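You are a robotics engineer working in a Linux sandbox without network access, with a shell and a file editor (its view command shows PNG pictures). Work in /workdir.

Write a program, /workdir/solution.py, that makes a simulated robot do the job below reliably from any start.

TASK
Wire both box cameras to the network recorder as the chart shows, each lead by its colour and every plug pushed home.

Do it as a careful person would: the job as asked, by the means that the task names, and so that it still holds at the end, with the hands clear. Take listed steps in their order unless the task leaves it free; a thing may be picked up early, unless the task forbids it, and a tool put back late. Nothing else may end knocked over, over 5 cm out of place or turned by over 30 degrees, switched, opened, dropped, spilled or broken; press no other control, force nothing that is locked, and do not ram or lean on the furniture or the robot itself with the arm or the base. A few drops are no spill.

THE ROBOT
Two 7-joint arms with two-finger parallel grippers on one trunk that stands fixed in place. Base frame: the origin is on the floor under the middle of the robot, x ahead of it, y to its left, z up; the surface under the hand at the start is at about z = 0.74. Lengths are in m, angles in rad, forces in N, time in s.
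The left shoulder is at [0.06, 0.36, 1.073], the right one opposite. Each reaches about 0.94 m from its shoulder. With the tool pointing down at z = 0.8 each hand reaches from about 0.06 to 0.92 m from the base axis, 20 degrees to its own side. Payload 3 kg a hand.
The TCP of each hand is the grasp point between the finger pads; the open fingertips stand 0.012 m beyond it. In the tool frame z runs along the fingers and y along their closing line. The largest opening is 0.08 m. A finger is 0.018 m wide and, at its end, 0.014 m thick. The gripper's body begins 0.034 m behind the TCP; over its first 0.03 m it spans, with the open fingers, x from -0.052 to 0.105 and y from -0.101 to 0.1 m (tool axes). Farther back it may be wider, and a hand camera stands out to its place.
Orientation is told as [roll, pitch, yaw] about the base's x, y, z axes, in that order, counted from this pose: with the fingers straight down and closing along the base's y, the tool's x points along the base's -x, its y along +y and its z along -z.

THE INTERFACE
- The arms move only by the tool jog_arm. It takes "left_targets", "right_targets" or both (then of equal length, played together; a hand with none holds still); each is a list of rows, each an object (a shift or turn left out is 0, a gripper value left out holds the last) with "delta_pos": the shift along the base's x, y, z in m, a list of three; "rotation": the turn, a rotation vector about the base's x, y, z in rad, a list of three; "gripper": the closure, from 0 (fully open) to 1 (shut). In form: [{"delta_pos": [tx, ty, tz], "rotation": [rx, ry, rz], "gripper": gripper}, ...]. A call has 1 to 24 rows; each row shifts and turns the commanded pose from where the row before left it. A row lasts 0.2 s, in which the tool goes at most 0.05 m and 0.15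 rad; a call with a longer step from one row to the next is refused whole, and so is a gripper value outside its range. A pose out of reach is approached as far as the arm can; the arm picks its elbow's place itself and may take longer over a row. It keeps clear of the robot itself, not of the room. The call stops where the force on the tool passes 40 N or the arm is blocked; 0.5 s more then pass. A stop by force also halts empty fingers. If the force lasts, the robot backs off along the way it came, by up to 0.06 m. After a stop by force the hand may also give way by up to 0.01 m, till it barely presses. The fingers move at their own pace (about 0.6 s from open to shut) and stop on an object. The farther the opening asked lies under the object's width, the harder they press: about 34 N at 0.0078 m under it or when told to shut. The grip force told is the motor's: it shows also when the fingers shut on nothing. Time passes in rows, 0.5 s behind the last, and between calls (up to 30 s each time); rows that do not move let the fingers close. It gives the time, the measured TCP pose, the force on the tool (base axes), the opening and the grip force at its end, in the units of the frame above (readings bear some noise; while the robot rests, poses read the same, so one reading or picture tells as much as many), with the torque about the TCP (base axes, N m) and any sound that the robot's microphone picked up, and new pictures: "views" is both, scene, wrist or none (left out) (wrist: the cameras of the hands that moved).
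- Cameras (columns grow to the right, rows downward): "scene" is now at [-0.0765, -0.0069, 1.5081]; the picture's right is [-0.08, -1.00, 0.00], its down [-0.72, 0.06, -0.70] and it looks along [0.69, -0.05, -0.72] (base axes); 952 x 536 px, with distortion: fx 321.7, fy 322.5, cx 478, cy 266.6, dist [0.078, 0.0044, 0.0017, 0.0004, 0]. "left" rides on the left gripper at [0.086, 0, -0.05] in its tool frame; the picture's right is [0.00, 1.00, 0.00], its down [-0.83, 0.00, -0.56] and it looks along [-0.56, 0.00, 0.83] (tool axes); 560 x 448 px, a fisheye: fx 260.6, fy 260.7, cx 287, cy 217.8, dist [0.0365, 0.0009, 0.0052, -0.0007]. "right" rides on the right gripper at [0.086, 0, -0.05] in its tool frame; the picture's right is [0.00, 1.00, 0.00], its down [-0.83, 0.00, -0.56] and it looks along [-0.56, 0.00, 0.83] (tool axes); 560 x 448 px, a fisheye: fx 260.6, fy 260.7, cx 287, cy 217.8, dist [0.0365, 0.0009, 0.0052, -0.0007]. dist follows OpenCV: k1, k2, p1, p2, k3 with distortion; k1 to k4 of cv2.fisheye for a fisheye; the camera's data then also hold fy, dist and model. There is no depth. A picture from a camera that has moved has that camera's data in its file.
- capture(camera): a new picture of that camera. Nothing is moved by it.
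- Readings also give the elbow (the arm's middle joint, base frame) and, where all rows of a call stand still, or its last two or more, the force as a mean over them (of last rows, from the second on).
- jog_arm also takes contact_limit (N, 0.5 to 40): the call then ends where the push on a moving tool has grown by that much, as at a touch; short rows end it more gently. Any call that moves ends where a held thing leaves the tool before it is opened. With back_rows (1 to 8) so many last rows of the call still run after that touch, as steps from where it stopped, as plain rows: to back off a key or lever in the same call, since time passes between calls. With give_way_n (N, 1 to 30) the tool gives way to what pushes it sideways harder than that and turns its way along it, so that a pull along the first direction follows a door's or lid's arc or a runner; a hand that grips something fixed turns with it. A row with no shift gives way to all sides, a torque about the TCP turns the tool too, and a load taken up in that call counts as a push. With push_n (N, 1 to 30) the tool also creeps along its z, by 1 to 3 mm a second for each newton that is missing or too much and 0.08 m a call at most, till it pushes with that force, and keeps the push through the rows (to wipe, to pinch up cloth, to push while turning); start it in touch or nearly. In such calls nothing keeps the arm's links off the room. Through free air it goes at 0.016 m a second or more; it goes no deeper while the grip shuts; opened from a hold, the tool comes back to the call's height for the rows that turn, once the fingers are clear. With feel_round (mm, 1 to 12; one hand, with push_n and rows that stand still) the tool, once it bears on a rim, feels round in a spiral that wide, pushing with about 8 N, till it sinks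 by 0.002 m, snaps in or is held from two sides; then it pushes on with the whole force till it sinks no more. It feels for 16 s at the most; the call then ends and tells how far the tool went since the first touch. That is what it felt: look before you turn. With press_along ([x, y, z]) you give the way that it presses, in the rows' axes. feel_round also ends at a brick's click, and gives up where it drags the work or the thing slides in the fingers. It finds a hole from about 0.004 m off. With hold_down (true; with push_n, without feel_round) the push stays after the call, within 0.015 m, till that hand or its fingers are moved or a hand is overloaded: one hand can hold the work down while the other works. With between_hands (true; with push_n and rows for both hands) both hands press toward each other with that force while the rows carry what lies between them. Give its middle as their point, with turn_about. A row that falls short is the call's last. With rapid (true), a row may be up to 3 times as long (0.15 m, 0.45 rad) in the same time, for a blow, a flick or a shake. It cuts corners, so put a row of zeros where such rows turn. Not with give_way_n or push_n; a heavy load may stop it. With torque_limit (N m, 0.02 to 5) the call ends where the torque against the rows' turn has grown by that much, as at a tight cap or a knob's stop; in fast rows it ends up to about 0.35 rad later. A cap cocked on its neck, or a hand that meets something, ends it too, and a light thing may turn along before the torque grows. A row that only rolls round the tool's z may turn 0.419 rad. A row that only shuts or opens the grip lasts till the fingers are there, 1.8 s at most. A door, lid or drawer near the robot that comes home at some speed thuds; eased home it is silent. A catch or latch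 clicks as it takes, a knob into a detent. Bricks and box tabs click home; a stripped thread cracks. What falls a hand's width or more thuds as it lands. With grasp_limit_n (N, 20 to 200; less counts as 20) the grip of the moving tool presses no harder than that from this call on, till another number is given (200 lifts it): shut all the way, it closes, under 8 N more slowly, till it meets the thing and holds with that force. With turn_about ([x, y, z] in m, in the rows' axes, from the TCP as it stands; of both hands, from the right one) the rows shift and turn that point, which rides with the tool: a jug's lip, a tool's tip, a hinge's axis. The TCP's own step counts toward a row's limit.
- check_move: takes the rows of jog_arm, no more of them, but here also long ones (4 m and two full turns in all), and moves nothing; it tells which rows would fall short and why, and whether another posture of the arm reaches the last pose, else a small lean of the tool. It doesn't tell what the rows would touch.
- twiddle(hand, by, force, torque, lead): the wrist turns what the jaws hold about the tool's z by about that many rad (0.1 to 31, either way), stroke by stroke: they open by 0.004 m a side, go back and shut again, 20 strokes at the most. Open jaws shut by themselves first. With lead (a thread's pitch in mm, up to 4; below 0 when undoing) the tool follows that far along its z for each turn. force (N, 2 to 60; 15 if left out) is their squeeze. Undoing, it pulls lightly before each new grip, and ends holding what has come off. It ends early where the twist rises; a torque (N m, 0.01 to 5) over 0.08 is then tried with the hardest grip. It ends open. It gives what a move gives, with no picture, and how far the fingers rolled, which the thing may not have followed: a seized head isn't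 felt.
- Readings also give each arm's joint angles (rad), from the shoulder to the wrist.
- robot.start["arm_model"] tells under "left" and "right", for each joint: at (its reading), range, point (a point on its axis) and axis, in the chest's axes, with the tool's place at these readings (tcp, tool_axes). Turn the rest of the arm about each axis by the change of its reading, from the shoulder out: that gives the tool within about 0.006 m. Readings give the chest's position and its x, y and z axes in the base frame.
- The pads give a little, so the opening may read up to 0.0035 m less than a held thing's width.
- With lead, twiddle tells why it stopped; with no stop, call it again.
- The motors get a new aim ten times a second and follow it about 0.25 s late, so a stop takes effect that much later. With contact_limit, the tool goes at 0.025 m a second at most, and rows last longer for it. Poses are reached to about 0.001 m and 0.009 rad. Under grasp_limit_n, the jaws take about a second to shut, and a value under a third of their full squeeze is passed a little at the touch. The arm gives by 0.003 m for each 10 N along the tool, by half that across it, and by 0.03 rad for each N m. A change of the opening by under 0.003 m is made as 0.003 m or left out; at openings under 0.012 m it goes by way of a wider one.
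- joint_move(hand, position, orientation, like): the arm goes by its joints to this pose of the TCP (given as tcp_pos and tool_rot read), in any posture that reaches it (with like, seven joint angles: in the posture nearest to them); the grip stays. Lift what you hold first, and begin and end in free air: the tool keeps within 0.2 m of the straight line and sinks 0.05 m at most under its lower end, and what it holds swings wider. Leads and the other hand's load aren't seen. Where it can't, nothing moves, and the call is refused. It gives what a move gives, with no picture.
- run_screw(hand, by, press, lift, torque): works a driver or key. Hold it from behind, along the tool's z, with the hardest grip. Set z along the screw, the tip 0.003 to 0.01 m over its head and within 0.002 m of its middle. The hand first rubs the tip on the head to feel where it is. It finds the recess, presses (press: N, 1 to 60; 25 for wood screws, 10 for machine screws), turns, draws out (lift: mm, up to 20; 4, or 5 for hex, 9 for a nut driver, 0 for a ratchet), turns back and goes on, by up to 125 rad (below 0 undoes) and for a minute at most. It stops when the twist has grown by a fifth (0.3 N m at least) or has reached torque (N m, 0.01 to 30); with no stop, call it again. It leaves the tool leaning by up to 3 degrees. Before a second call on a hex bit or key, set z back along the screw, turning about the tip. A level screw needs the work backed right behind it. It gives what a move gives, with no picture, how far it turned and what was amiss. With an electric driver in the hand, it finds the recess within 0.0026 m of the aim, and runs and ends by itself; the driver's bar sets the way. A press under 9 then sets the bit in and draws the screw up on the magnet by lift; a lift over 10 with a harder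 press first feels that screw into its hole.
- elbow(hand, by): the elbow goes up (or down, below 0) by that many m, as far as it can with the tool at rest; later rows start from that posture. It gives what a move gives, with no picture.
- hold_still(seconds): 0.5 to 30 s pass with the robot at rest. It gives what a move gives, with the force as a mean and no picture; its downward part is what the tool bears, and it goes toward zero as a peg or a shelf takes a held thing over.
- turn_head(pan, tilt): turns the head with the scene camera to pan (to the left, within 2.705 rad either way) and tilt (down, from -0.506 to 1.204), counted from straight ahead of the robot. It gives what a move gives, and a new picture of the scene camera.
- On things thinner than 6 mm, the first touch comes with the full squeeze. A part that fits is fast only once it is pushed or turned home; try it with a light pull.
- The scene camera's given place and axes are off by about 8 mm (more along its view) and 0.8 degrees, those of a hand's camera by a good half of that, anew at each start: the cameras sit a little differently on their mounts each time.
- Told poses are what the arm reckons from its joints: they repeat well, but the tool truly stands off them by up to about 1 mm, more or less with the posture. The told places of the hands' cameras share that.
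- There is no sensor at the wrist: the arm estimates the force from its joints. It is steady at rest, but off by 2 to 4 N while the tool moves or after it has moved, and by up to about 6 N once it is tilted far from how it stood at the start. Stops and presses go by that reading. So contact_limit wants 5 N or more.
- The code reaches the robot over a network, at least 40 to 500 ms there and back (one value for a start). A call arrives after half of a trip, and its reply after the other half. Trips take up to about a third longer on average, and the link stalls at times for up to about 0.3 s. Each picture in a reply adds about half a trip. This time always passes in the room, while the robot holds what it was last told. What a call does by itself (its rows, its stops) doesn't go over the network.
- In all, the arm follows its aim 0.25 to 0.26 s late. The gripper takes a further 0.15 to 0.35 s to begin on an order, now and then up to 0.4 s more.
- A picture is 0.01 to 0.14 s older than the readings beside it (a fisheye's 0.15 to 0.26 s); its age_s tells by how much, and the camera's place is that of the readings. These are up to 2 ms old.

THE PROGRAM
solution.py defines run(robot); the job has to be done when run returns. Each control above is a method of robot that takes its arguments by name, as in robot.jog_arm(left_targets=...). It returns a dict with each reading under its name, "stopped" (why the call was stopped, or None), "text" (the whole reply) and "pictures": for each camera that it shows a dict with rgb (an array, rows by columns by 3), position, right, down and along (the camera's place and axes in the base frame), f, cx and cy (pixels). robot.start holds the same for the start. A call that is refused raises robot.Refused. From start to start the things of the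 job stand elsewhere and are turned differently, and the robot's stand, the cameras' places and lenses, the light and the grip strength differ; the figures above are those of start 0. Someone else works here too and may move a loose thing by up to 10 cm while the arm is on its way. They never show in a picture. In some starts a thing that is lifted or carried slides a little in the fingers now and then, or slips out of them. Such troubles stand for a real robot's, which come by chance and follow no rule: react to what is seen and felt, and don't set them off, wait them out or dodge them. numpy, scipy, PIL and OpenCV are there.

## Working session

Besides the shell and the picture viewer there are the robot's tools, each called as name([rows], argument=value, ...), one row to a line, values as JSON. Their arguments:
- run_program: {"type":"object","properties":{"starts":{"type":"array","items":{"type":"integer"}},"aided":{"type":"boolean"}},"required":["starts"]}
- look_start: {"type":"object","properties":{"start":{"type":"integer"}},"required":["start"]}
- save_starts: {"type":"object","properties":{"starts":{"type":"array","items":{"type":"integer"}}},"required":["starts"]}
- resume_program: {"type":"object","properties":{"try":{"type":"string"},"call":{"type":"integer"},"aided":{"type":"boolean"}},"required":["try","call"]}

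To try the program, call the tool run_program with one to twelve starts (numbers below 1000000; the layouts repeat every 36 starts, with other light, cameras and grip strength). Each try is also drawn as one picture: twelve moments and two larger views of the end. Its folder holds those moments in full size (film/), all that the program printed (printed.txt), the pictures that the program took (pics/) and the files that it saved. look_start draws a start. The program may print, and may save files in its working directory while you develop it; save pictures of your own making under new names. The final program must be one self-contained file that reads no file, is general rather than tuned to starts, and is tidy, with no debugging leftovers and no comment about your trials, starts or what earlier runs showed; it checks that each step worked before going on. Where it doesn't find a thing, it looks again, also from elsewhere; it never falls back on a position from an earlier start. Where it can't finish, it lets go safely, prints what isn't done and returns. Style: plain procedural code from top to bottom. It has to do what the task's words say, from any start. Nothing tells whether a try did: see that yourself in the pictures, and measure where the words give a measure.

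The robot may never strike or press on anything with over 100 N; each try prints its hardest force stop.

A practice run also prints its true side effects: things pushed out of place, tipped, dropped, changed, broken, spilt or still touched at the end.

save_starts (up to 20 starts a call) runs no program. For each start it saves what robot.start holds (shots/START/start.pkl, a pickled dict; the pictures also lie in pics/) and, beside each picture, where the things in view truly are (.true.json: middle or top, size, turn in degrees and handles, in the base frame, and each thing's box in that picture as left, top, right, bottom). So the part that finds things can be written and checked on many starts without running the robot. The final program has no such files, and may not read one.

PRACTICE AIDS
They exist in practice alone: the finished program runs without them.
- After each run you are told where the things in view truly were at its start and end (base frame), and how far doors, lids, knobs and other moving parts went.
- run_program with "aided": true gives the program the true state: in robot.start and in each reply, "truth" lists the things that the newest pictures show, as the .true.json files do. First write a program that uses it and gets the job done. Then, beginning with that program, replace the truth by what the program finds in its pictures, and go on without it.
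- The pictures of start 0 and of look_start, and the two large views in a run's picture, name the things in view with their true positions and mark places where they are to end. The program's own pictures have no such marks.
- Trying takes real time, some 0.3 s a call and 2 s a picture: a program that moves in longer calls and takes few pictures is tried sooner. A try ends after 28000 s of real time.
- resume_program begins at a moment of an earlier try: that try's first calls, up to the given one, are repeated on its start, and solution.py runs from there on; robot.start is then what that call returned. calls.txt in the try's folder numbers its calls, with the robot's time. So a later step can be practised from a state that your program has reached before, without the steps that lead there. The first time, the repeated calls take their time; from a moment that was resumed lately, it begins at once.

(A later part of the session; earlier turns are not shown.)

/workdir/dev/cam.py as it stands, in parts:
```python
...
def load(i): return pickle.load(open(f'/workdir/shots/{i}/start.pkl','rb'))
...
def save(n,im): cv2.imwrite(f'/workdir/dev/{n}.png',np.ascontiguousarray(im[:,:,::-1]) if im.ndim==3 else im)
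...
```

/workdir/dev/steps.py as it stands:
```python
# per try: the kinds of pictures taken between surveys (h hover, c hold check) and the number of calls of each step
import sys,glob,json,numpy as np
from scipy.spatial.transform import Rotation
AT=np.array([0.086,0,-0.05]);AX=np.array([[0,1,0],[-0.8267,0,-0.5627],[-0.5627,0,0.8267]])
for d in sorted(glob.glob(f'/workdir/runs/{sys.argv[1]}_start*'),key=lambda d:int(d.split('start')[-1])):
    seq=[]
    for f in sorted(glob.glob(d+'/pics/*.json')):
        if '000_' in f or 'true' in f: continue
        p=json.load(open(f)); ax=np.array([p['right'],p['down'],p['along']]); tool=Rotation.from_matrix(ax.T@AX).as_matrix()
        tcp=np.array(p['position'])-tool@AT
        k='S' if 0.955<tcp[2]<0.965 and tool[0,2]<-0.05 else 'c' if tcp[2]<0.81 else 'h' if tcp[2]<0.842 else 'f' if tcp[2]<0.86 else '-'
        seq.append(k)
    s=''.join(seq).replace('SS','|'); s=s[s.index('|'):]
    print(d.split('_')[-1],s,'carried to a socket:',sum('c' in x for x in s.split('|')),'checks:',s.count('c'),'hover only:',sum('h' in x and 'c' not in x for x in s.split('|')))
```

run_program(starts=[791429,792921,794395,795853,797339,798818,800302,801779,803236,804714,806211,807686])

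```text
start 791429: the program ran to its end; ended at 411 s after 185 calls; force stops 0; side effects: none; picture: runs/040_start791429/film.png
truly, at the start (base frame, m): blue network lead middle [0.535, 0.271, 0.742]; blue network plug middle [0.68, 0.395, 0.746], turned -98.0 degrees; blue network plug middle [0.642, 0.113, 0.746], turned -98.0 degrees; red power lead middle [0.639, 0.288, 0.743]; red power plug middle [0.732, 0.35, 0.746], turned -100.0 degrees; red power plug middle [0.705, 0.197, 0.746], turned -100.0 degrees; yellow network lead middle [0.496, -0.073, 0.742]; yellow network plug middle [0.59, -0.24, 0.746], turned -102.0 degrees; yellow network plug middle [0.651, 0.039, 0.746], turned -102.0 degrees; green power lead middle [0.638, -0.058, 0.743]; green power plug middle [0.7, -0.151, 0.746], turned -102.0 degrees; green power plug middle [0.733, 0.001, 0.746], turned -102.0 degrees; sensor block middle [0.588, -0.419, 0.75], turned -98.0 degrees; sensor cradle middle [0.678, -0.419, 0.749], turned -80.0 degrees
truly, at the end (base frame, m): blue network lead middle [0.652, 0.211, 0.754]; blue network plug middle [0.766, 0.382, 0.78], turned -90.0 degrees; blue network plug middle [0.766, 0.036, 0.78], turned -90.0 degrees; red power lead middle [0.685, 0.263, 0.769]; red power plug middle [0.765, 0.34, 0.78], turned -90.0 degrees; red power plug middle [0.765, 0.186, 0.78], turned -90.0 degrees; yellow network lead middle [0.665, -0.062, 0.755]; yellow network plug middle [0.767, -0.259, 0.78], turned -90.0 degrees; yellow network plug middle [0.766, 0.136, 0.78], turned -90.0 degrees; green power lead middle [0.685, -0.141, 0.769]; green power plug middle [0.765, -0.218, 0.78], turned -90.0 degrees; green power plug middle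 [0.765, -0.064, 0.78], turned -90.0 degrees; sensor block middle [0.588, -0.419, 0.75], turned -98.0 degrees; sensor cradle middle [0.678, -0.419, 0.749], turned -80.0 degrees; camera board middle [0.778, -0.424, 0.756], turned -90.0 degrees; dome base middle [0.64, -0.548, 0.756], turned -65.0 degrees
Both cameras are wired.

start 792921: the program ran to its end; ended at 379 s after 210 calls; force stops 0; side effects: none; picture: runs/040_start792921/film.png
truly, at the start (base frame, m): blue network lead middle [0.524, 0.158, 0.743]; blue network plug middle [0.658, 0.295, 0.746], turned -92.0 degrees; blue network plug middle [0.643, 0.013, 0.747], turned -93.0 degrees; red power lead middle [0.615, 0.023, 0.743]; red power plug middle [0.662, 0.124, 0.746], turned -69.0 degrees; red power plug middle [0.718, -0.02, 0.746], turned -69.0 degrees; yellow network lead middle [0.574, -0.248, 0.742]; yellow network plug middle [0.699, -0.392, 0.746], turned -91.0 degrees; yellow network plug middle [0.703, -0.107, 0.746], turned -91.0 degrees; green power lead middle [0.637, -0.215, 0.743]; green power plug middle [0.66, -0.324, 0.746], turned -124.0 degrees; green power plug middle [0.747, -0.196, 0.746], turned -124.0 degrees; sensor block middle [0.588, -0.519, 0.75], turned -98.0 degrees; sensor cradle middle [0.678, -0.519, 0.749], turned -80.0 degrees; camera board middle [0.778, -0.524, 0.756], turned -90.0 degrees
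truly, at the end (base frame, m): blue network lead middle [0.651, 0.113, 0.755]; blue network plug middle [0.766, 0.282, 0.78], turned -90.0 degrees; blue network plug middle [0.767, -0.064, 0.78], turned -90.0 degrees; red power lead middle [0.685, 0.163, 0.77]; red power plug middle [0.765, 0.24, 0.78], turned -90.0 degrees; red power plug middle [0.765, 0.086, 0.78], turned -90.0 degrees; yellow network lead middle [0.665, -0.163, 0.754]; yellow network plug middle [0.766, -0.36, 0.78], turned -90.0 degrees; yellow network plug middle [0.766, 0.036, 0.78], turned -90.0 degrees; green power lead middle [0.685, -0.241, 0.769]; green power plug middle [0.765, -0.318, 0.78], turned -90.0 degrees; green power plug middle [0.765, -0.164, 0.78], turned -91.0 degrees; sensor block middle [0.588, -0.519, 0.75], turned -98.0 degrees; sensor cradle middle [0.678, -0.519, 0.749], turned -80.0 degrees; camera board middle [0.778, -0.524, 0.756], turned -90.0 degrees
Both cameras are wired.

start 794395: the program ran to its end; ended at 347 s after 180 calls; force stops 0; side effects: none; picture: runs/040_start794395/film.png
truly, at the start (base frame, m): blue network lead middle [0.563, 0.202, 0.742]; blue network plug middle [0.685, 0.35, 0.746], turned -87.0 degrees; blue network plug middle [0.698, 0.066, 0.746], turned -87.0 degrees; red power lead middle [0.544, 0.149, 0.744]; red power plug middle [0.656, 0.158, 0.746], turned -129.0 degrees; red power plug middle [0.557, 0.038, 0.746], turned -128.0 degrees; yellow network lead middle [0.572, -0.178, 0.742]; yellow network plug middle [0.67, -0.342, 0.746], turned -101.0 degrees; yellow network plug middle [0.725, -0.063, 0.746], turned -101.0 degrees; green power lead middle [0.585, -0.162, 0.743]; green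 power plug middle [0.684, -0.214, 0.746], turned -74.0 degrees; green power plug middle [0.641, -0.065, 0.746], turned -74.0 degrees; sensor block middle [0.588, -0.469, 0.75], turned -98.0 degrees
truly, at the end (base frame, m): blue network lead middle [0.651, 0.161, 0.753]; blue network plug middle [0.766, 0.332, 0.78], turned -90.0 degrees; blue network plug middle [0.767, -0.013, 0.78], turned -90.0 degrees; red power lead middle [0.684, 0.213, 0.772]; red power plug middle [0.764, 0.29, 0.781], turned -90.0 degrees; red power plug middle [0.764, 0.136, 0.781], turned -90.0 degrees; yellow network lead middle [0.665, -0.112, 0.755]; yellow network plug middle [0.767, -0.31, 0.78], turned -90.0 degrees; yellow network plug middle [0.767, 0.086, 0.78], turned -90.0 degrees; green power lead middle [0.685, -0.191, 0.77]; green power plug middle [0.765, -0.268, 0.78], turned -90.0 degrees; green power plug middle [0.765, -0.114, 0.78], turned -90.0 degrees; sensor block middle [0.588, -0.469, 0.75], turned -98.0 degrees; sensor cradle middle [0.678, -0.469, 0.749], turned -80.0 degrees; camera board middle [0.778, -0.474, 0.756], turned -90.0 degrees; dome base middle [0.64, -0.598, 0.756], turned -65.0 degrees
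Both cameras are wired.

start 795853: the program ran to its end; ended at 316 s after 182 calls; force stops 0; side effects: none; picture: runs/040_start795853/film.png
truly, at the start (base frame, m): blue network lead middle [0.547, 0.125, 0.743]; blue network plug middle [0.665, 0.275, 0.746], turned -87.0 degrees; blue network plug middle [0.682, -0.01, 0.747], turned -87.0 degrees; red power lead middle [0.667, 0.041, 0.743]; red power plug middle [0.762, 0.101, 0.746], turned -102.0 degrees; red power plug middle [0.73, -0.051, 0.746], turned -102.0 degrees; yellow network lead middle [0.597, -0.265, 0.742]; yellow network plug middle [0.71, -0.418, 0.746], turned -95.0 degrees; yellow network plug middle [0.736, -0.135, 0.746], turned -95.0 degrees; green power lead middle [0.639, -0.225, 0.743]; green power plug middle [0.686, -0.327, 0.746], turned -111.0 degrees; green power plug middle [0.742, -0.183, 0.746], turned -111.0 degrees; sensor block middle [0.588, -0.569, 0.75], turned -98.0 degrees; sensor cradle middle [0.678, -0.569, 0.749], turned -80.0 degrees
truly, at the end (base frame, m): blue network lead middle [0.651, 0.061, 0.754]; blue network plug middle [0.766, 0.232, 0.78], turned -90.0 degrees; blue network plug middle [0.766, -0.114, 0.78], turned -90.0 degrees; red power lead middle [0.685, 0.113, 0.768]; red power plug middle [0.765, 0.19, 0.78], turned -90.0 degrees; red power plug middle [0.765, 0.036, 0.78], turned -90.0 degrees; yellow network lead middle [0.665, -0.213, 0.754]; yellow network plug middle [0.767, -0.41, 0.78], turned -90.0 degrees; yellow network plug middle [0.767, -0.013, 0.78], turned -90.0 degrees; green power lead middle [0.685, -0.291, 0.769]; green power plug middle [0.765, -0.368, 0.78], turned -89.0 degrees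; green power plug middle [0.765, -0.214, 0.78], turned -89.0 degrees; sensor block middle [0.588, -0.569, 0.75], turned -98.0 degrees; sensor cradle middle [0.678, -0.569, 0.749], turned -80.0 degrees
Both cameras are wired.

start 797339: the program ran to its end; ended at 436 s after 200 calls; force stops 0; side effects: none; picture: runs/040_start797339/film.png
truly, at the start (base frame, m): blue network lead middle [0.5, 0.167, 0.742]; blue network plug middle [0.632, 0.305, 0.746], turned -92.0 degrees; blue network plug middle [0.621, 0.02, 0.746], turned -92.0 degrees; red power lead middle [0.567, 0.134, 0.743]; red power plug middle [0.618, 0.234, 0.746], turned -71.0 degrees; red power plug middle [0.669, 0.087, 0.746], turned -71.0 degrees; yellow network lead middle [0.526, -0.163, 0.742]; yellow network plug middle [0.633, -0.321, 0.746], turned -98.0 degrees; yellow network plug middle [0.67, -0.038, 0.746], turned -98.0 degrees; green power lead middle [0.632, -0.227, 0.743]; green power plug middle [0.735, -0.271, 0.746], turned -69.0 degrees; green power plug middle [0.68, -0.126, 0.746], turned -69.0 degrees; sensor block middle [0.588, -0.469, 0.75], turned -98.0 degrees; sensor cradle middle [0.678, -0.469, 0.749], turned -80.0 degrees; camera board middle [0.778, -0.474, 0.756], turned -90.0 degrees
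truly, at the end (base frame, m): blue network lead middle [0.651, 0.161, 0.754]; blue network plug middle [0.766, 0.332, 0.78], turned -90.0 degrees; blue network plug middle [0.767, -0.013, 0.78], turned -90.0 degrees; red power lead middle [0.685, 0.213, 0.768]; red power plug middle [0.765, 0.29, 0.78], turned -90.0 degrees; red power plug middle [0.765, 0.136, 0.78], turned -90.0 degrees; yellow network lead middle [0.665, -0.112, 0.755]; yellow network plug middle [0.767, -0.31, 0.78], turned -90.0 degrees; yellow network plug middle [0.766, 0.086, 0.78], turned -90.0 degrees; green power lead middle [0.685, -0.191, 0.77]; green power plug middle [0.765, -0.268, 0.78], turned -90.0 degrees; green power plug middle [0.765, -0.114, 0.78], turned -90.0 degrees; sensor block middle [0.588, -0.469, 0.75], turned -98.0 degrees; sensor cradle middle [0.678, -0.469, 0.749], turned -80.0 degrees; camera board middle [0.778, -0.474, 0.756], turned -90.0 degrees; dome base middle [0.64, -0.598, 0.756], turned -65.0 degrees
Both cameras are wired.

start 798818: the program ran to its end; ended at 392 s after 207 calls; force stops 0; side effects: none; picture: runs/040_start798818/film.png
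truly, at the start (base frame, m): blue network lead middle [0.572, 0.219, 0.742]; blue network plug middle [0.695, 0.365, 0.746], turned -88.0 degrees; blue network plug middle [0.703, 0.08, 0.746], turned -89.0 degrees; red power lead middle [0.646, 0.267, 0.743]; red power plug middle [0.747, 0.314, 0.746], turned -109.0 degrees; red power plug middle [0.697, 0.167, 0.746], turned -109.0 degrees; yellow network lead middle [0.54, -0.091, 0.742]; yellow network plug middle [0.594, -0.275, 0.746], turned -115.0 degrees; yellow network plug middle [0.716, -0.017, 0.746], turned -116.0 degrees; green power lead middle [0.558, -0.101, 0.743]; green power plug middle [0.589, -0.209, 0.746], turned -120.0 degrees; green power plug middle [0.667, -0.075, 0.746], turned -120.0 degrees
truly, at the end (base frame, m): blue network lead middle [0.651, 0.161, 0.754]; blue network plug middle [0.766, 0.332, 0.78], turned -90.0 degrees; blue network plug middle [0.767, -0.014, 0.78], turned -90.0 degrees; red power lead middle [0.686, 0.213, 0.766]; red power plug middle [0.765, 0.29, 0.78], turned -90.0 degrees; red power plug middle [0.765, 0.136, 0.78], turned -90.0 degrees; yellow network lead middle [0.665, -0.113, 0.755]; yellow network plug middle [0.766, -0.31, 0.78], turned -90.0 degrees; yellow network plug middle [0.767, 0.086, 0.78], turned -90.0 degrees; green power lead middle [0.685, -0.191, 0.77]; green power plug middle [0.765, -0.268, 0.78], turned -90.0 degrees; green power plug middle [0.765, -0.114, 0.78], turned -90.0 degrees; sensor block middle [0.588, -0.469, 0.75], turned -98.0 degrees; sensor cradle middle [0.678, -0.469, 0.749], turned -80.0 degrees; camera board middle [0.778, -0.474, 0.756], turned -90.0 degrees; dome base middle [0.64, -0.598, 0.756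], turned -65.0 degrees
Both cameras are wired.

start 800302: the program ran to its end; ended at 390 s after 189 calls; force stops 0; side effects: none; picture: runs/040_start800302/film.png
truly, at the start (base frame, m): blue network lead middle [0.537, 0.263, 0.742]; blue network plug middle [0.703, 0.357, 0.746], turned -109.0 degrees; blue network plug middle [0.612, 0.087, 0.746], turned -109.0 degrees; red power lead middle [0.617, 0.214, 0.743]; red power plug middle [0.674, 0.31, 0.746], turned -74.0 degrees; red power plug middle [0.716, 0.161, 0.746], turned -74.0 degrees; yellow network lead middle [0.569, -0.17, 0.743]; yellow network plug middle [0.699, -0.309, 0.746], turned -89.0 degrees; yellow network plug middle [0.694, -0.024, 0.746], turned -88.0 degrees; green power lead middle [0.554, -0.114, 0.743]; green power plug middle [0.657, -0.153, 0.746], turned -66.0 degrees; green power plug middle [0.598, -0.01, 0.746], turned -67.0 degrees; sensor cradle middle [0.678, -0.469, 0.749], turned -80.0 degrees; sensor block middle [0.588, -0.469, 0.75], turned -98.0 degrees
truly, at the end (base frame, m): blue network lead middle [0.652, 0.161, 0.753]; blue network plug middle [0.766, 0.332, 0.78], turned -90.0 degrees; blue network plug middle [0.767, -0.014, 0.78], turned -90.0 degrees; red power lead middle [0.685, 0.213, 0.769]; red power plug middle [0.765, 0.29, 0.78], turned -90.0 degrees; red power plug middle [0.765, 0.136, 0.78], turned -90.0 degrees; yellow network lead middle [0.672, -0.125, 0.759]; yellow network plug middle [0.767, -0.31, 0.78], turned -90.0 degrees; yellow network plug middle [0.766, 0.086, 0.78], turned -90.0 degrees; green power lead middle [0.687, -0.188, 0.763]; green power plug middle [0.765, -0.268, 0.78],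 turned -90.0 degrees; green power plug middle [0.765, -0.114, 0.78], turned -90.0 degrees; sensor block middle [0.588, -0.469, 0.75], turned -98.0 degrees; sensor cradle middle [0.678, -0.469, 0.749], turned -80.0 degrees; camera board middle [0.778, -0.474, 0.756], turned -90.0 degrees; dome base middle [0.64, -0.598, 0.756], turned -65.0 degrees
Both cameras are wired.

start 801779: the program ran to its end; ended at 420 s after 218 calls; force stops 0; side effects: none; picture: runs/040_start801779/film.png
truly, at the start (base frame, m): blue network lead middle [0.522, 0.158, 0.742]; blue network plug middle [0.619, 0.325, 0.746], turned -76.0 degrees; blue network plug middle [0.674, 0.041, 0.746], turned -79.0 degrees; red power lead middle [0.655, 0.263, 0.743]; red power plug middle [0.749, 0.324, 0.746], turned -101.0 degrees; red power plug middle [0.719, 0.171, 0.746], turned -101.0 degrees; yellow network lead middle [0.563, -0.148, 0.742]; yellow network plug middle [0.686, -0.294, 0.746], turned -91.0 degrees; yellow network plug middle [0.693, -0.009, 0.746], turned -91.0 degrees; green power lead middle [0.632, -0.215, 0.743]; green power plug middle [0.743, -0.233, 0.746], turned -55.0 degrees; green power plug middle [0.655, -0.105, 0.746], turned -55.0 degrees; sensor block middle [0.588, -0.469, 0.75], turned -98.0 degrees; sensor cradle middle [0.678, -0.469, 0.749], turned -80.0 degrees
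truly, at the end (base frame, m): blue network lead middle [0.651, 0.161, 0.754]; blue network plug middle [0.766, 0.332, 0.78], turned -90.0 degrees; blue network plug middle [0.767, -0.013, 0.78], turned -90.0 degrees; red power lead middle [0.684, 0.213, 0.773]; red power plug middle [0.764, 0.29, 0.781], turned -90.0 degrees; red power plug middle [0.764, 0.136, 0.781], turned -90.0 degrees; yellow network lead middle [0.665, -0.112, 0.755]; yellow network plug middle [0.767, -0.31, 0.78], turned -90.0 degrees; yellow network plug middle [0.766, 0.086, 0.78], turned -90.0 degrees; green power lead middle [0.685, -0.191, 0.77]; green power plug middle [0.765, -0.268, 0.78], turned -89.0 degrees; green power plug middle [0.765, -0.114, 0.78], turned -90.0 degrees; sensor block middle [0.588, -0.469, 0.75], turned -98.0 degrees; sensor cradle middle [0.678, -0.469, 0.749], turned -80.0 degrees; camera board middle [0.778, -0.474, 0.756], turned -90.0 degrees; dome base middle [0.64, -0.598, 0.756], turned -65.0 degrees
Both cameras are wired.

start 803236: the program ran to its end; ended at 352 s after 184 calls; force stops 0; side effects: none; picture: runs/040_start803236/film.png
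truly, at the start (base frame, m): blue network lead middle [0.527, 0.135, 0.742]; blue network plug middle [0.602, 0.311, 0.746], turned -72.0 degrees; blue network plug middle [0.693, 0.04, 0.746], turned -72.0 degrees; red power lead middle [0.618, 0.131, 0.743]; red power plug middle [0.663, 0.233, 0.746], turned -68.0 degrees; red power plug middle [0.723, 0.09, 0.746], turned -67.0 degrees; yellow network lead middle [0.536, -0.176, 0.742]; yellow network plug middle [0.678, -0.303, 0.746], turned -83.0 degrees; yellow network plug middle [0.645, -0.02, 0.746], turned -83.0 degrees; green power lead middle [0.613, -0.147, 0.743]; green power plug middle [0.671, -0.243, 0.746], turned -105.0 degrees; green power plug middle [0.71, -0.093, 0.746], turned -105.0 degrees
truly, at the end (base frame, m): blue network lead middle [0.651, 0.162, 0.754]; blue network plug middle [0.766, 0.332, 0.78], turned -90.0 degrees; blue network plug middle [0.766, -0.013, 0.78], turned -90.0 degrees; red power lead middle [0.685, 0.213, 0.769]; red power plug middle [0.765, 0.29, 0.78], turned -90.0 degrees; red power plug middle [0.764, 0.136, 0.78], turned -90.0 degrees; yellow network lead middle [0.665, -0.112, 0.755]; yellow network plug middle [0.767, -0.31, 0.78], turned -90.0 degrees; yellow network plug middle [0.766, 0.086, 0.78], turned -90.0 degrees; green power lead middle [0.685, -0.19, 0.769]; green power plug middle [0.765, -0.268, 0.78], turned -90.0 degrees; green power plug middle [0.765, -0.114, 0.78], turned -90.0 degrees; sensor block middle [0.588, -0.469, 0.75], turned -98.0 degrees; sensor cradle middle [0.678, -0.469, 0.749], turned -80.0 degrees; camera board middle [0.778, -0.474, 0.756], turned -90.0 degrees; dome base middle [0.64, -0.598, 0.756], turned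 -65.0 degrees
Both cameras are wired.

start 804714: the program ran to its end; ended at 411 s after 190 calls; force stops 0; side effects: none; picture: runs/040_start804714/film.png
truly, at the start (base frame, m): blue network lead middle [0.547, 0.17, 0.742]; blue network plug middle [0.665, 0.32, 0.746], turned -86.0 degrees; blue network plug middle [0.682, 0.035, 0.746], turned -86.0 degrees; red power lead middle [0.556, 0.163, 0.743]; red power plug middle [0.653, 0.219, 0.746], turned -104.0 degrees; red power plug middle [0.616, 0.068, 0.746], turned -104.0 degrees; yellow network lead middle [0.488, -0.127, 0.742]; yellow network plug middle [0.546, -0.308, 0.746], turned -114.0 degrees; yellow network plug middle [0.663, -0.048, 0.746], turned -114.0 degrees; green power lead middle [0.59, -0.192, 0.743]; green power plug middle [0.647, -0.289, 0.746], turned -106.0 degrees; green power plug middle [0.689, -0.139, 0.746], turned -106.0 degrees; sensor block middle [0.588, -0.519, 0.75], turned -98.0 degrees; sensor cradle middle [0.678, -0.519, 0.749], turned -80.0 degrees
truly, at the end (base frame, m): blue network lead middle [0.651, 0.112, 0.754]; blue network plug middle [0.766, 0.282, 0.78], turned -90.0 degrees; blue network plug middle [0.766, -0.063, 0.78], turned -90.0 degrees; red power lead middle [0.685, 0.163, 0.769]; red power plug middle [0.765, 0.24, 0.78], turned -90.0 degrees; red power plug middle [0.765, 0.086, 0.78], turned -90.0 degrees; yellow network lead middle [0.665, -0.162, 0.755]; yellow network plug middle [0.767, -0.36, 0.78], turned -90.0 degrees; yellow network plug middle [0.767, 0.036, 0.78], turned -90.0 degrees; green power lead middle [0.685, -0.241, 0.77]; green power plug middle [0.765, -0.318, 0.78], turned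 -90.0 degrees; green power plug middle [0.765, -0.164, 0.78], turned -90.0 degrees; sensor block middle [0.588, -0.519, 0.75], turned -98.0 degrees; sensor cradle middle [0.678, -0.519, 0.749], turned -80.0 degrees; camera board middle [0.778, -0.524, 0.756], turned -90.0 degrees
Both cameras are wired.

start 806211: the program ran to its end; ended at 310 s after 176 calls; force stops 0; side effects: none; picture: runs/040_start806211/film.png
truly, at the start (base frame, m): blue network lead middle [0.606, 0.098, 0.742]; blue network plug middle [0.756, 0.216, 0.746], turned -100.0 degrees; blue network plug middle [0.706, -0.064, 0.746], turned -100.0 degrees; red power lead middle [0.614, 0.062, 0.743]; red power plug middle [0.693, 0.141, 0.746], turned -89.0 degrees; red power plug middle [0.697, -0.014, 0.746], turned -89.0 degrees; yellow network lead middle [0.563, -0.334, 0.742]; yellow network plug middle [0.735, -0.417, 0.746], turned -67.0 degrees; yellow network plug middle [0.626, -0.154, 0.746], turned -68.0 degrees; green power lead middle [0.628, -0.267, 0.743]; green power plug middle [0.711, -0.343, 0.746], turned -89.0 degrees; green power plug middle [0.707, -0.188, 0.746], turned -89.0 degrees
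truly, at the end (base frame, m): blue network lead middle [0.652, 0.061, 0.754]; blue network plug middle [0.766, 0.232, 0.78], turned -90.0 degrees; blue network plug middle [0.767, -0.114, 0.78], turned -90.0 degrees; red power lead middle [0.685, 0.113, 0.769]; red power plug middle [0.765, 0.19, 0.78], turned -90.0 degrees; red power plug middle [0.765, 0.036, 0.78], turned -90.0 degrees; yellow network lead middle [0.665, -0.212, 0.755]; yellow network plug middle [0.767, -0.41, 0.78], turned -90.0 degrees; yellow network plug middle [0.766, -0.014, 0.78], turned -90.0 degrees; green power lead middle [0.684, -0.291, 0.773]; green power plug middle [0.764, -0.368, 0.781], turned -90.0 degrees; green power plug middle [0.764, -0.214, 0.781], turned -90.0 degrees; sensor block middle [0.588, -0.569, 0.75], turned -98.0 degrees; sensor cradle middle [0.678, -0.569, 0.749], turned -80.0 degrees
Both cameras are wired.

start 807686: the program ran to its end; ended at 352 s after 193 calls; force stops 0; side effects: none; picture: runs/040_start807686/film.png
truly, at the start (base frame, m): blue network lead middle [0.605, 0.211, 0.742]; blue network plug middle [0.747, 0.336, 0.746], turned -94.0 degrees; blue network plug middle [0.712, 0.054, 0.746], turned -98.0 degrees; red power lead middle [0.592, 0.215, 0.745]; red power plug middle [0.674, 0.282, 0.746], turned -97.0 degrees; red power plug middle [0.672, 0.141, 0.746], turned -89.0 degrees; yellow network lead middle [0.562, -0.131, 0.742]; yellow network plug middle [0.64, -0.306, 0.746], turned -108.0 degrees; yellow network plug middle [0.727, -0.035, 0.746], turned -108.0 degrees; green power lead middle [0.55, -0.038, 0.744]; green power plug middle [0.622, -0.123, 0.746], turned -95.0 degrees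; green power plug middle [0.637, 0.032, 0.746], turned -96.0 degrees; sensor block middle [0.588, -0.469, 0.75], turned -98.0 degrees
truly, at the end (base frame, m): blue network lead middle [0.651, 0.161, 0.754]; blue network plug middle [0.766, 0.332, 0.78], turned -90.0 degrees; blue network plug middle [0.767, -0.013, 0.78], turned -90.0 degrees; red power lead middle [0.685, 0.213, 0.769]; red power plug middle [0.765, 0.29, 0.78], turned -90.0 degrees; red power plug middle [0.765, 0.136, 0.78], turned -90.0 degrees; yellow network lead middle [0.665, -0.112, 0.755]; yellow network plug middle [0.767, -0.31, 0.78], turned -90.0 degrees; yellow network plug middle [0.766, 0.086, 0.78], turned -90.0 degrees; green power lead middle [0.685, -0.19, 0.771]; green power plug middle [0.765, -0.268, 0.781], turned -90.0 degrees; green power plug middle [0.765, -0.114, 0.78], turned -90.0 degrees; sensor block middle [0.588, -0.469, 0.75], turned -98.0 degrees; sensor cradle middle [0.678, -0.469, 0.749], turned -80.0 degrees; camera board middle [0.778, -0.474, 0.756], turned -90.0 degrees; dome base middle [0.64, -0.598, 0.756], turned -65.0 degrees
Both cameras are wired.
```

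```bash
cd /workdir; for n in 038 039 040; do python3 dev/steps.py $n; done; cd runs/039_start785528; awk '{d=$2-p; p=$2; printf "%s:%.1f ", $1,d} END{print ""}' calls.txt; python3 - <<'E'
import sys,glob,json,numpy as np
from scipy.spatial.transform import Rotation
AT=np.array([0.086,0,-0.05]);AX=np.array([[0,1,0],[-0.8267,0,-0.5627],[-0.5627,0,0.8267]])
for f in sorted(glob.glob('pics/*.json')):
    if '000_' in f or 'true' in f: continue
    p=json.load(open(f)); ax=np.array([p['right'],p['down'],p['along']]); tool=Rotation.from_matrix(ax.T@AX).as_matrix()
    tcp=np.array(p['position'])-tool@AT
    if tcp[2]<0.9 or 'left' in f: print(f[5:-5],np.round(tcp,3),end=' | ')
E
```

```text
start756032 |hc|hc|hc|hc|hc|hc|hc|hc|fff carried to a socket: 8 checks: 8 hover only: 0
start757492 |hc|hc|hc|hc|hc|hc|hc||hc|fff carried to a socket: 8 checks: 8 hover only: 0
start758976 |hc|hc|hc|hc|hc||hc|hc|hc|fff carried to a socket: 8 checks: 8 hover only: 0
start760458 |hc|hc|hc|hc|hc|hc|hc|hc|fff carried to a socket: 8 checks: 8 hover only: 0
start761917 |hc|hc|hc|hc|hc|hc|hc|hc|fff carried to a socket: 8 checks: 8 hover only: 0
start763415 |hc||hc||hc|h|h||hc|hc|hc|hc|hc|fff carried to a socket: 8 checks: 8 hover only: 2
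start764856 |hc|hc|hc|hc|hc||hc|h|hc|hc|fff carried to a socket: 8 checks: 8 hover only: 1
start766335 |hc|hc|hc|h|hc|hc|hc|hc|hc|fff carried to a socket: 8 checks: 8 hover only: 1
start767841 |hc|hc||hc|hc|hc|hc|hc|hc|fff carried to a socket: 8 checks: 8 hover only: 0
start769286 |h|hc|hc|h|h||hc||hc||hc||hc||hc||hc|fff carried to a socket: 8 checks: 8 hover only: 3
start770777 |hc|hc|hc|||hc|hc||hc|h|hc|hc|fff carried to a socket: 8 checks: 8 hover only: 1
start772256 |hc|hc|hc|hc|hc|hc|h|hc|hc|fff carried to a socket: 8 checks: 8 hover only: 1
start773746 |h|h|hc|hc|h|h|hc|hc|hc|hc|hc|hc|fff|fff carried to a socket: 8 checks: 8 hover only: 4
start775219 |hc|hc|hc|hc|hc|hc|h|hc|hc|fff carried to a socket: 8 checks: 8 hover only: 1
start776693 |hc|hc|hc|hc|hc|hc|hc|hc|fff carried to a socket: 8 checks: 8 hover only: 0
start778147 ||hc|hc|hc|hc|hc|hc|hc|hc|fff carried to a socket: 8 checks: 8 hover only: 0
start779628 |hc|hc||hc|hc|hc|hc|hc||hc|fff carried to a socket: 8 checks: 8 hover only: 0
start781107 |hc|hc|hc|hc|hc|hc|h|hc|hc|fff carried to a socket: 8 checks: 8 hover only: 1
start782577 |hc|hc|hc|hc|hc|hc|h|hc|hc|fff carried to a socket: 8 checks: 8 hover only: 1
start784069 |hc|hc|hc|hc|hc|hc|hc|hc|fff carried to a socket: 8 checks: 8 hover only: 0
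start785528 |hc|hc||hc|hc||hc|hcc|h|hc|hc|fff carried to a socket: 8 checks: 9 hover only: 1
start787006 |hc|hc|h|hc|hc|hc|hc|hc|hc|fff carried to a socket: 8 checks: 8 hover only: 1
start788500 |hc|hc|hc||hc|hc|hc|hc|hc|fff carried to a socket: 8 checks: 8 hover only: 0
start789966 |hc|hc|h|hc||hc|hc|hc|h|hc|hc|fff carried to a socket: 8 checks: 8 hover only: 2
start791429 |hc|hc|hc|hc|hc|hc|h|hc|hc|fff carried to a socket: 8 checks: 8 hover only: 1
start792921 |hc||hc|h|hc|hc|hc|hc|hc|hc|hc|fff carried to a socket: 9 checks: 9 hover only: 1
start794395 |hc|hc|hc|hc|hc|hc|hc|hc|fff|fff carried to a socket: 8 checks: 8 hover only: 0
start795853 |hc|hc|hc|h|hc|hc|hc|hc|hc|fff carried to a socket: 8 checks: 8 hover only: 1
start797339 |hc|hc|h|hc|hc|hc|hc|h|hc|hc|fff carried to a socket: 8 checks: 8 hover only: 2
start798818 |||hc|hc|hc|hc|hc|hc|h|hc|hc|fff carried to a socket: 8 checks: 8 hover only: 1
start800302 |hc|hc|hc|hc|hc|hc|h|hc|hc|fff carried to a socket: 8 checks: 8 hover only: 1
start801779 ||hc|hc|h|hc||hc|hc|hc|h|hc|hc|fff carried to a socket: 8 checks: 8 hover only: 2
start803236 |hc|hc|hc|hc|hc|hc|h|hc|hc|fff carried to a socket: 8 checks: 8 hover only: 1
start804714 ||hc||hc||hc||hc||hc||hc|h|hc|hc|fff carried to a socket: 8 checks: 8 hover only: 1
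start806211 |hc|hc|hc|hc|hc||hc|hc|hc|fff carried to a socket: 8 checks: 8 hover only: 0
start807686 |hc|hc|hc|hc|hc||hc|h|hc|hc|fff carried to a socket: 8 checks: 8 hover only: 1
1:2.5 2:3.2 3:6.7 4:2.7 5:4.0 6:2.8 7:2.2 8:3.1 9:5.6 10:3.1 11:1.0 12:1.0 13:1.5 14:1.5 15:1.3 16:1.1 17:1.3 18:1.9 19:1.8 20:1.4 21:0.9 22:4.8 23:0.8 24:0.9 25:1.7 26:1.3 27:2.3 28:2.5 29:2.1 30:1.0 31:1.2 32:1.5 33:1.5 34:1.3 35:1.0 36:1.3 37:3.1 38:1.8 39:1.4 40:0.9 41:4.5 42:0.9 43:0.9 44:2.1 45:1.3 46:2.1 47:3.4 48:2.5 49:1.3 50:1.5 51:1.3 52:1.3 53:2.7 54:2.7 55:2.5 56:1.4 57:1.5 58:2.8 59:3.1 60:1.0 61:1.1 62:1.5 63:1.3 64:1.3 65:1.1 66:1.3 67:5.4 68:3.1 69:1.9 70:1.4 71:0.9 72:4.6 73:0.8 74:0.9 75:2.0 76:1.3 77:2.2 78:2.6 79:2.8 80:1.0 81:1.1 82:1.5 83:1.3 84:1.3 85:1.3 86:1.2 87:5.5 88:1.1 89:1.9 90:1.4 91:0.9 92:4.4 93:0.9 94:0.8 95:0.9 96:2.1 97:1.5 98:2.1 99:3.3 100:1.3 101:1.5 102:1.2 103:1.3 104:1.5 105:2.6 106:1.3 107:1.5 108:2.5 109:2.9 110:1.0 111:1.1 112:1.5 113:1.1 114:1.3 115:1.0 116:1.4 117:2.3 118:1.9 119:1.4 120:0.8 121:4.9 122:0.9 123:0.8 124:1.7 125:1.3 126:2.5 127:3.0 128:1.0 129:1.1 130:1.5 131:1.4 132:1.3 133:1.1 134:1.3 135:2.3 136:1.9 137:1.4 138:4.0 139:2.6 140:1.7 141:1.7 142:1.4 143:0.9 144:4.7 145:1.0 146:0.9 147:1.5 148:1.3 149:2.5 150:3.2 151:2.4 152:1.0 153:1.1 154:1.5 155:1.3 156:1.3 157:1.1 158:1.3 159:4.4 160:1.0 161:0.8 162:1.5 163:1.3 164:1.2 165:1.5 166:3.3 167:2.7 168:2.7 169:1.0 170:1.1 171:1.5 172:1.3 173:1.3 174:1.0 175:1.3 176:5.3 177:1.9 178:1.5 179:0.8 180:4.8 181:0.9 182:0.9 183:1.7 184:1.3 185:2.7 186:2.6 187:2.7 188:1.0 189:1.1 190:1.5 191:1.0 192:1.3 193:1.1 194:1.3 195:5.5 196:3.3 197:1.9 198:1.4 199:1.1 200:4.6 201:0.8 202:0.9 203:2.1 204:1.3 205:2.7 206:2.9 207:2.0 208:2.9 209:2.5 210:2.5 211:2.2 
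001_left [0.45 0.22 0.88] | 001_right [ 0.449 -0.219  0.881] | 002_left [0.56  0.149 1.01 ] | 006_left [0.72  0.011 0.849] | 007_left [0.721 0.311 0.85 ] | 009_right [ 0.719 -0.288  0.851] | 011_left [0.648 0.011 0.959] | 013_left [0.689 0.191 0.96 ] | 015_right [ 0.699 -0.274  0.835] | 026_right [ 0.72  -0.267  0.776] | 036_left [0.689 0.191 0.96 ] | 039_right [ 0.675 -0.12   0.836] | 051_right [ 0.723 -0.113  0.778] | 061_left [0.688 0.191 0.96 ] | 076_left [0.688 0.192 0.96 ] | 078_left [0.558 0.229 0.836] | 090_left [0.722 0.291 0.776] | 100_left [0.689 0.191 0.96 ] | 102_left [0.605 0.158 0.836] | 114_left [0.726 0.134 0.776] | 125_left [0.689 0.191 0.96 ] | 136_left [0.689 0.191 0.96 ] | 138_right [ 0.69  -0.324  0.834] | 148_right [ 0.718 -0.309  0.776] | 157_left [0.689 0.191 0.96 ] | 158_left [0.69  0.33  0.835] | 168_left [0.721 0.331 0.776] | 174_left [0.722 0.332 0.774] | 183_left [0.69  0.19  0.959] | 185_right [ 0.689 -0.038  0.836] | 202_left [0.69  0.189 0.959] | 204_right [0.637 0.05  0.835] | 214_right [ 0.721 -0.015  0.776] | 223_left [0.69  0.189 0.959] | 225_left [ 0.594 -0.04   0.834] | 236_left [0.722 0.085 0.776] | 244_left [0.689 0.19  0.959] | 246_left [0.721 0.31  0.849] | 248_left [0.721 0.01  0.849] | 250_right [ 0.718 -0.288  0.85 ] | 
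```

View /workdir/runs/039_start785528/film.png

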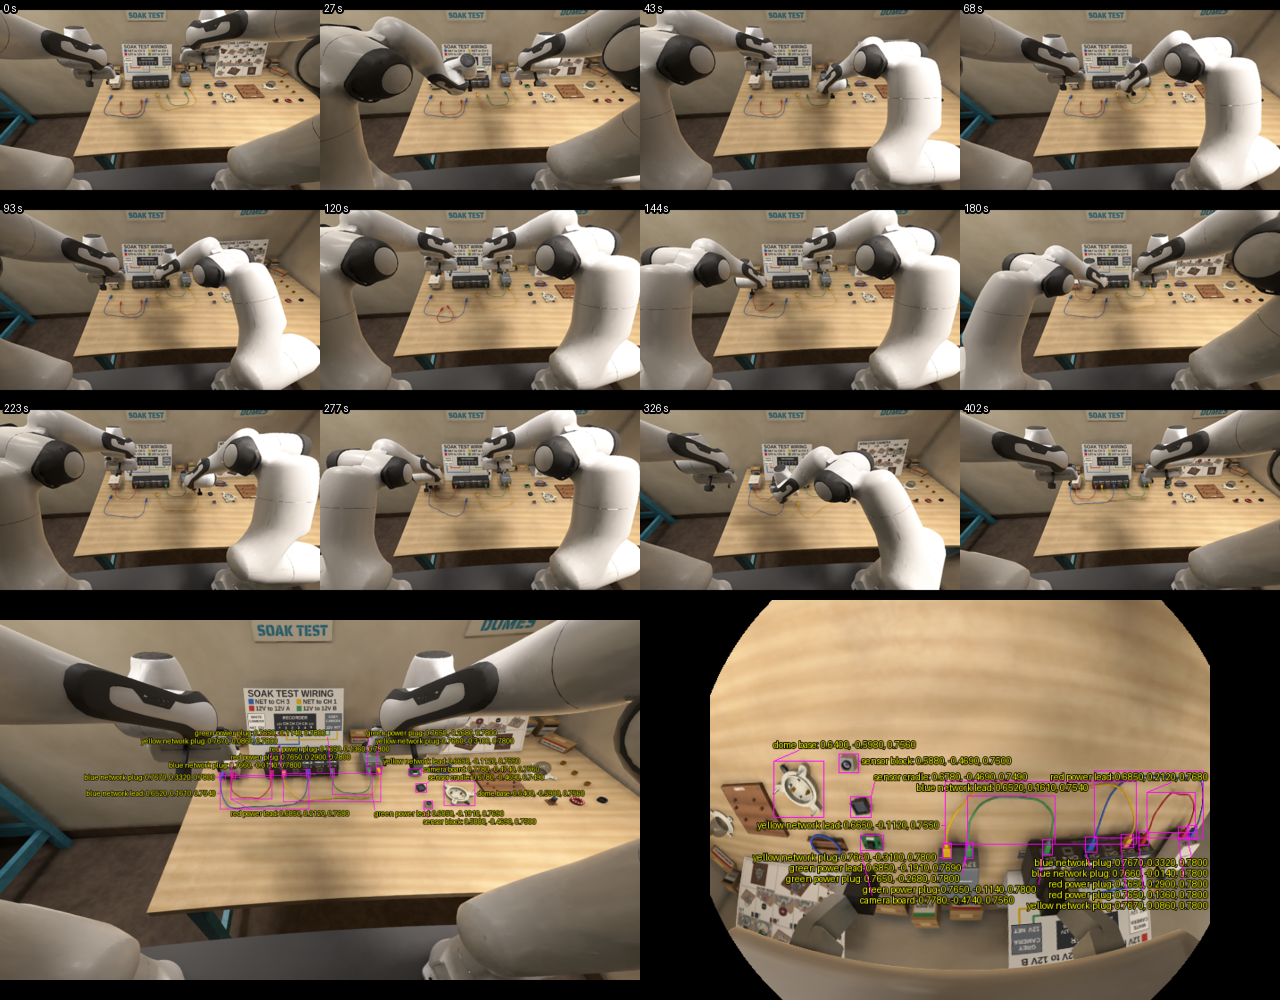

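```bash
cd /workdir; python3 - <<'E'
from PIL import Image
import numpy as np,glob,json
from scipy.spatial.transform import Rotation
AT=np.array([0.086,0,-0.05]);AX=np.array([[0,1,0],[-0.8267,0,-0.5627],[-0.5627,0,0.8267]])
fs=[f'runs/039_start785528/pics/{n}_left.png' for n in (168,174)]
C=[]
for f in sorted(glob.glob('runs/040_start792921/pics/*.json')):
    if '000_' in f or 'true' in f: continue
    p=json.load(open(f)); ax=np.array([p['right'],p['down'],p['along']]); tool=Rotation.from_matrix(ax.T@AX).as_matrix()
    tcp=np.array(p['position'])-tool@AT
    if tcp[2]<0.81: C.append((f[:-5]+'.png',tcp)); print(f,np.round(tcp,3))
for a,b in zip(C,C[1:]):
    if abs(a[1][1]-b[1][1])<0.01: fs+= [a[0],b[0]]
print(fs)
ims=[np.array(Image.open(f).convert('RGB').crop((190,240,380,420)).resize((570,540),Image.LANCZOS)) for f in fs]
Image.fromarray(np.vstack([np.hstack(ims[i:i+2]) for i in range(0,len(ims),2)])).save('dev/t.png')
E
cat > solution.py <<'E'
def run(robot):
    s = robot.start
    print(s["time"], s["stopped"], s.get("heard"), s["left_tcp_pos"], s["left_tool_rot"], s["left_contact_force"], s["left_width"])
    print(s["text"][-300:])
    robot.capture(camera="left")
E
```

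```text
runs/040_start792921/pics/028_right.json [ 0.724 -0.318  0.776]
runs/040_start792921/pics/066_right.json [ 0.724 -0.164  0.777]
runs/040_start792921/pics/110_left.json [0.724 0.086 0.776]
runs/040_start792921/pics/133_left.json [0.724 0.239 0.777]
runs/040_start792921/pics/153_right.json [ 0.721 -0.36   0.776]
runs/040_start792921/pics/175_left.json [0.719 0.036 0.776]
runs/040_start792921/pics/194_left.json [0.721 0.283 0.775]
runs/040_start792921/pics/216_right.json [ 0.723 -0.064  0.776]
runs/040_start792921/pics/236_right.json [ 0.72  -0.065  0.776]
['runs/039_start785528/pics/168_left.png', 'runs/039_start785528/pics/174_left.png', 'runs/040_start792921/pics/216_right.png', 'runs/040_start792921/pics/236_right.png']
```

resume_program(try="039_start785528", call=138)

```text
start 785528: the program ran to its end; ended at 263 s after 1 calls; force stops 0; side effects: soak blue lead a is still touched; picture: runs/041_start785528/film.png
truly, at the start (base frame, m): blue network lead middle [0.54, 0.214, 0.742]; blue network plug middle [0.692, 0.331, 0.746], turned -101.0 degrees; blue network plug middle [0.638, 0.051, 0.746], turned -101.0 degrees; red power lead middle [0.543, 0.16, 0.743]; red power plug middle [0.618, 0.243, 0.746], turned -86.0 degrees; red power plug middle [0.629, 0.088, 0.746], turned -86.0 degrees; yellow network lead middle [0.599, -0.204, 0.742]; yellow network plug middle [0.754, -0.316, 0.746], turned -78.0 degrees; yellow network plug middle [0.693, -0.038, 0.746], turned -78.0 degrees; green power lead middle [0.61, -0.21, 0.743]; green power plug middle [0.702, -0.273, 0.746], turned -80.0 degrees; green power plug middle [0.676, -0.12, 0.746], turned -80.0 degrees; sensor block middle [0.588, -0.469, 0.75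], turned -98.0 degrees; sensor cradle middle [0.678, -0.469, 0.749], turned -80.0 degrees
truly, at the end (base frame, m): blue network lead middle [0.576, 0.21, 0.748]; blue network plug middle [0.762, 0.332, 0.779], turned -90.0 degrees; blue network plug middle [0.638, 0.051, 0.746], turned -101.0 degrees; red power lead middle [0.685, 0.212, 0.768]; red power plug middle [0.765, 0.29, 0.78], turned -90.0 degrees; red power plug middle [0.765, 0.136, 0.78], turned -90.0 degrees; yellow network lead middle [0.601, -0.194, 0.748]; yellow network plug middle [0.766, -0.31, 0.78], turned -90.0 degrees; yellow network plug middle [0.693, -0.038, 0.746], turned -78.0 degrees; green power lead middle [0.685, -0.191, 0.769]; green power plug middle [0.765, -0.268, 0.78], turned -90.0 degrees; green power plug middle [0.765, -0.114, 0.78], turned -90.0 degrees; cable clip carton middle [1.038, 0.341, 0.762], turned -86.0 degrees; sensor cradle middle [0.678, -0.469, 0.749], turned -80.0 degrees; wiring chart middle [0.988, 0.032, 0.873], turned -92.0 degrees; camera board middle [0.778, -0.474, 0.756], turned -90.0 degrees
262.6 stopped in row 16 (left hand): the force on the tool changed by as much as was asked; the commanded pose now lies on the row's line, as far along as the tool got None [0.7573, 0.3319, 0.7879] [-0.002, -0.19, -0.003] [1.0, 0.1, -1.6] 0.0139
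2.618]
chest position: [0.0001, 0.0, 1.073]
chest axes: [[1.0, 0.0, 0.0], [0.0, 1.0, 0.0], [0.0, 0.0, 1.0]]
head pan, tilt: [-0.079, 0.81]
stopped in row 16 (left hand): the force on the tool changed by as much as was asked; the commanded pose now lies on the row's line, as far along as the tool got
```

resume_program(try="039_start785528", call=139)

```text
start 785528: the program ran to its end; ended at 266 s after 1 calls; force stops 1, the hardest at 40 N; side effects: soak blue lead a is still touched; picture: runs/042_start785528/film.png
truly, at the start (base frame, m): blue network lead middle [0.54, 0.214, 0.742]; blue network plug middle [0.692, 0.331, 0.746], turned -101.0 degrees; blue network plug middle [0.638, 0.051, 0.746], turned -101.0 degrees; red power lead middle [0.543, 0.16, 0.743]; red power plug middle [0.618, 0.243, 0.746], turned -86.0 degrees; red power plug middle [0.629, 0.088, 0.746], turned -86.0 degrees; yellow network lead middle [0.599, -0.204, 0.742]; yellow network plug middle [0.754, -0.316, 0.746], turned -78.0 degrees; yellow network plug middle [0.693, -0.038, 0.746], turned -78.0 degrees; green power lead middle [0.61, -0.21, 0.743]; green power plug middle [0.702, -0.273, 0.746], turned -80.0 degrees; green power plug middle [0.676, -0.12, 0.746], turned -80.0 degrees; sensor block middle [0.588, -0.469, 0.75], turned -98.0 degrees; sensor cradle middle [0.678, -0.469, 0.749], turned -80.0 degrees
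truly, at the end (base frame, m): blue network lead middle [0.578, 0.21, 0.748]; blue network plug middle [0.765, 0.332, 0.779], turned -90.0 degrees; blue network plug middle [0.638, 0.051, 0.746], turned -101.0 degrees; red power lead middle [0.685, 0.212, 0.768]; red power plug middle [0.765, 0.29, 0.78], turned -90.0 degrees; red power plug middle [0.765, 0.136, 0.78], turned -90.0 degrees; yellow network lead middle [0.601, -0.194, 0.748]; yellow network plug middle [0.766, -0.31, 0.78], turned -90.0 degrees; yellow network plug middle [0.693, -0.038, 0.746], turned -78.0 degrees; green power lead middle [0.685, -0.191, 0.769]; green power plug middle [0.765, -0.268, 0.78], turned -90.0 degrees; green power plug middle [0.765, -0.114, 0.78], turned -90.0 degrees; cable clip carton middle [1.038, 0.341, 0.762], turned -86.0 degrees; sensor cradle middle [0.678, -0.469, 0.749], turned -80.0 degrees; wiring chart middle [0.988, 0.032, 0.873], turned -92.0 degrees; camera board middle [0.778, -0.474, 0.756], turned -90.0 degrees
265.2 stopped in row 10 (left hand): the force on the tool passed its limit at 40 N (the readings are from after the stop); the commanded pose is now the measured one None [0.7603, 0.332, 0.7883] [-0.002, -0.183, -0.002] [-0.4, -1.4, 1.8] 0.0139

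chest axes: [[1.0, 0.0, 0.0001], [0.0, 1.0, 0.0], [-0.0001, 0.0, 1.0]]
head pan, tilt: [-0.079, 0.81]
stops so far: 1, the hardest at 40 N
stopped in row 10 (left hand): the force on the tool passed its limit at 40 N (the readings are from after the stop); the commanded pose is now the measured one
```

```bash
cd /workdir; cp dev/final_038.py solution.py
```

```text
(no output)
```

View /workdir/dev/t.png

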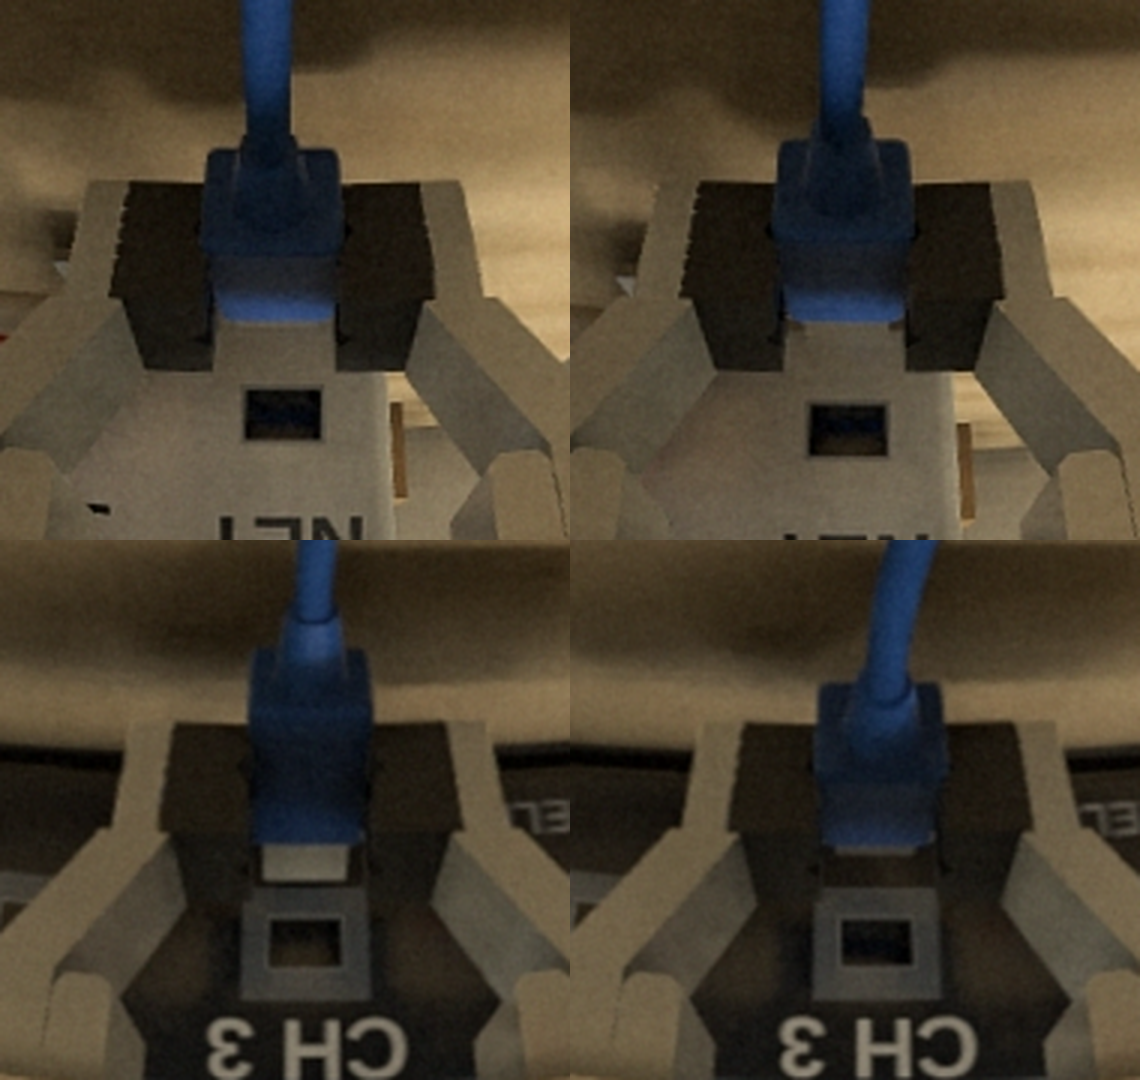

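```bash
cd /workdir; cmp solution.py dev/final_038.py && cmp solution.py runs/040_start807686/solution.py && echo "same as tested"; grep -n "open(\|import \|truth" solution.py; ls -d runs/*_start93[0-9][0-9][0-9][0-9] runs/*_start94[0-9][0-9][0-9][0-9] 2>/dev/null
```

```text
same as tested
6:import cv2
7:import numpy as np
8:from scipy.optimize import least_squares
9:from scipy.spatial.transform import Rotation
```

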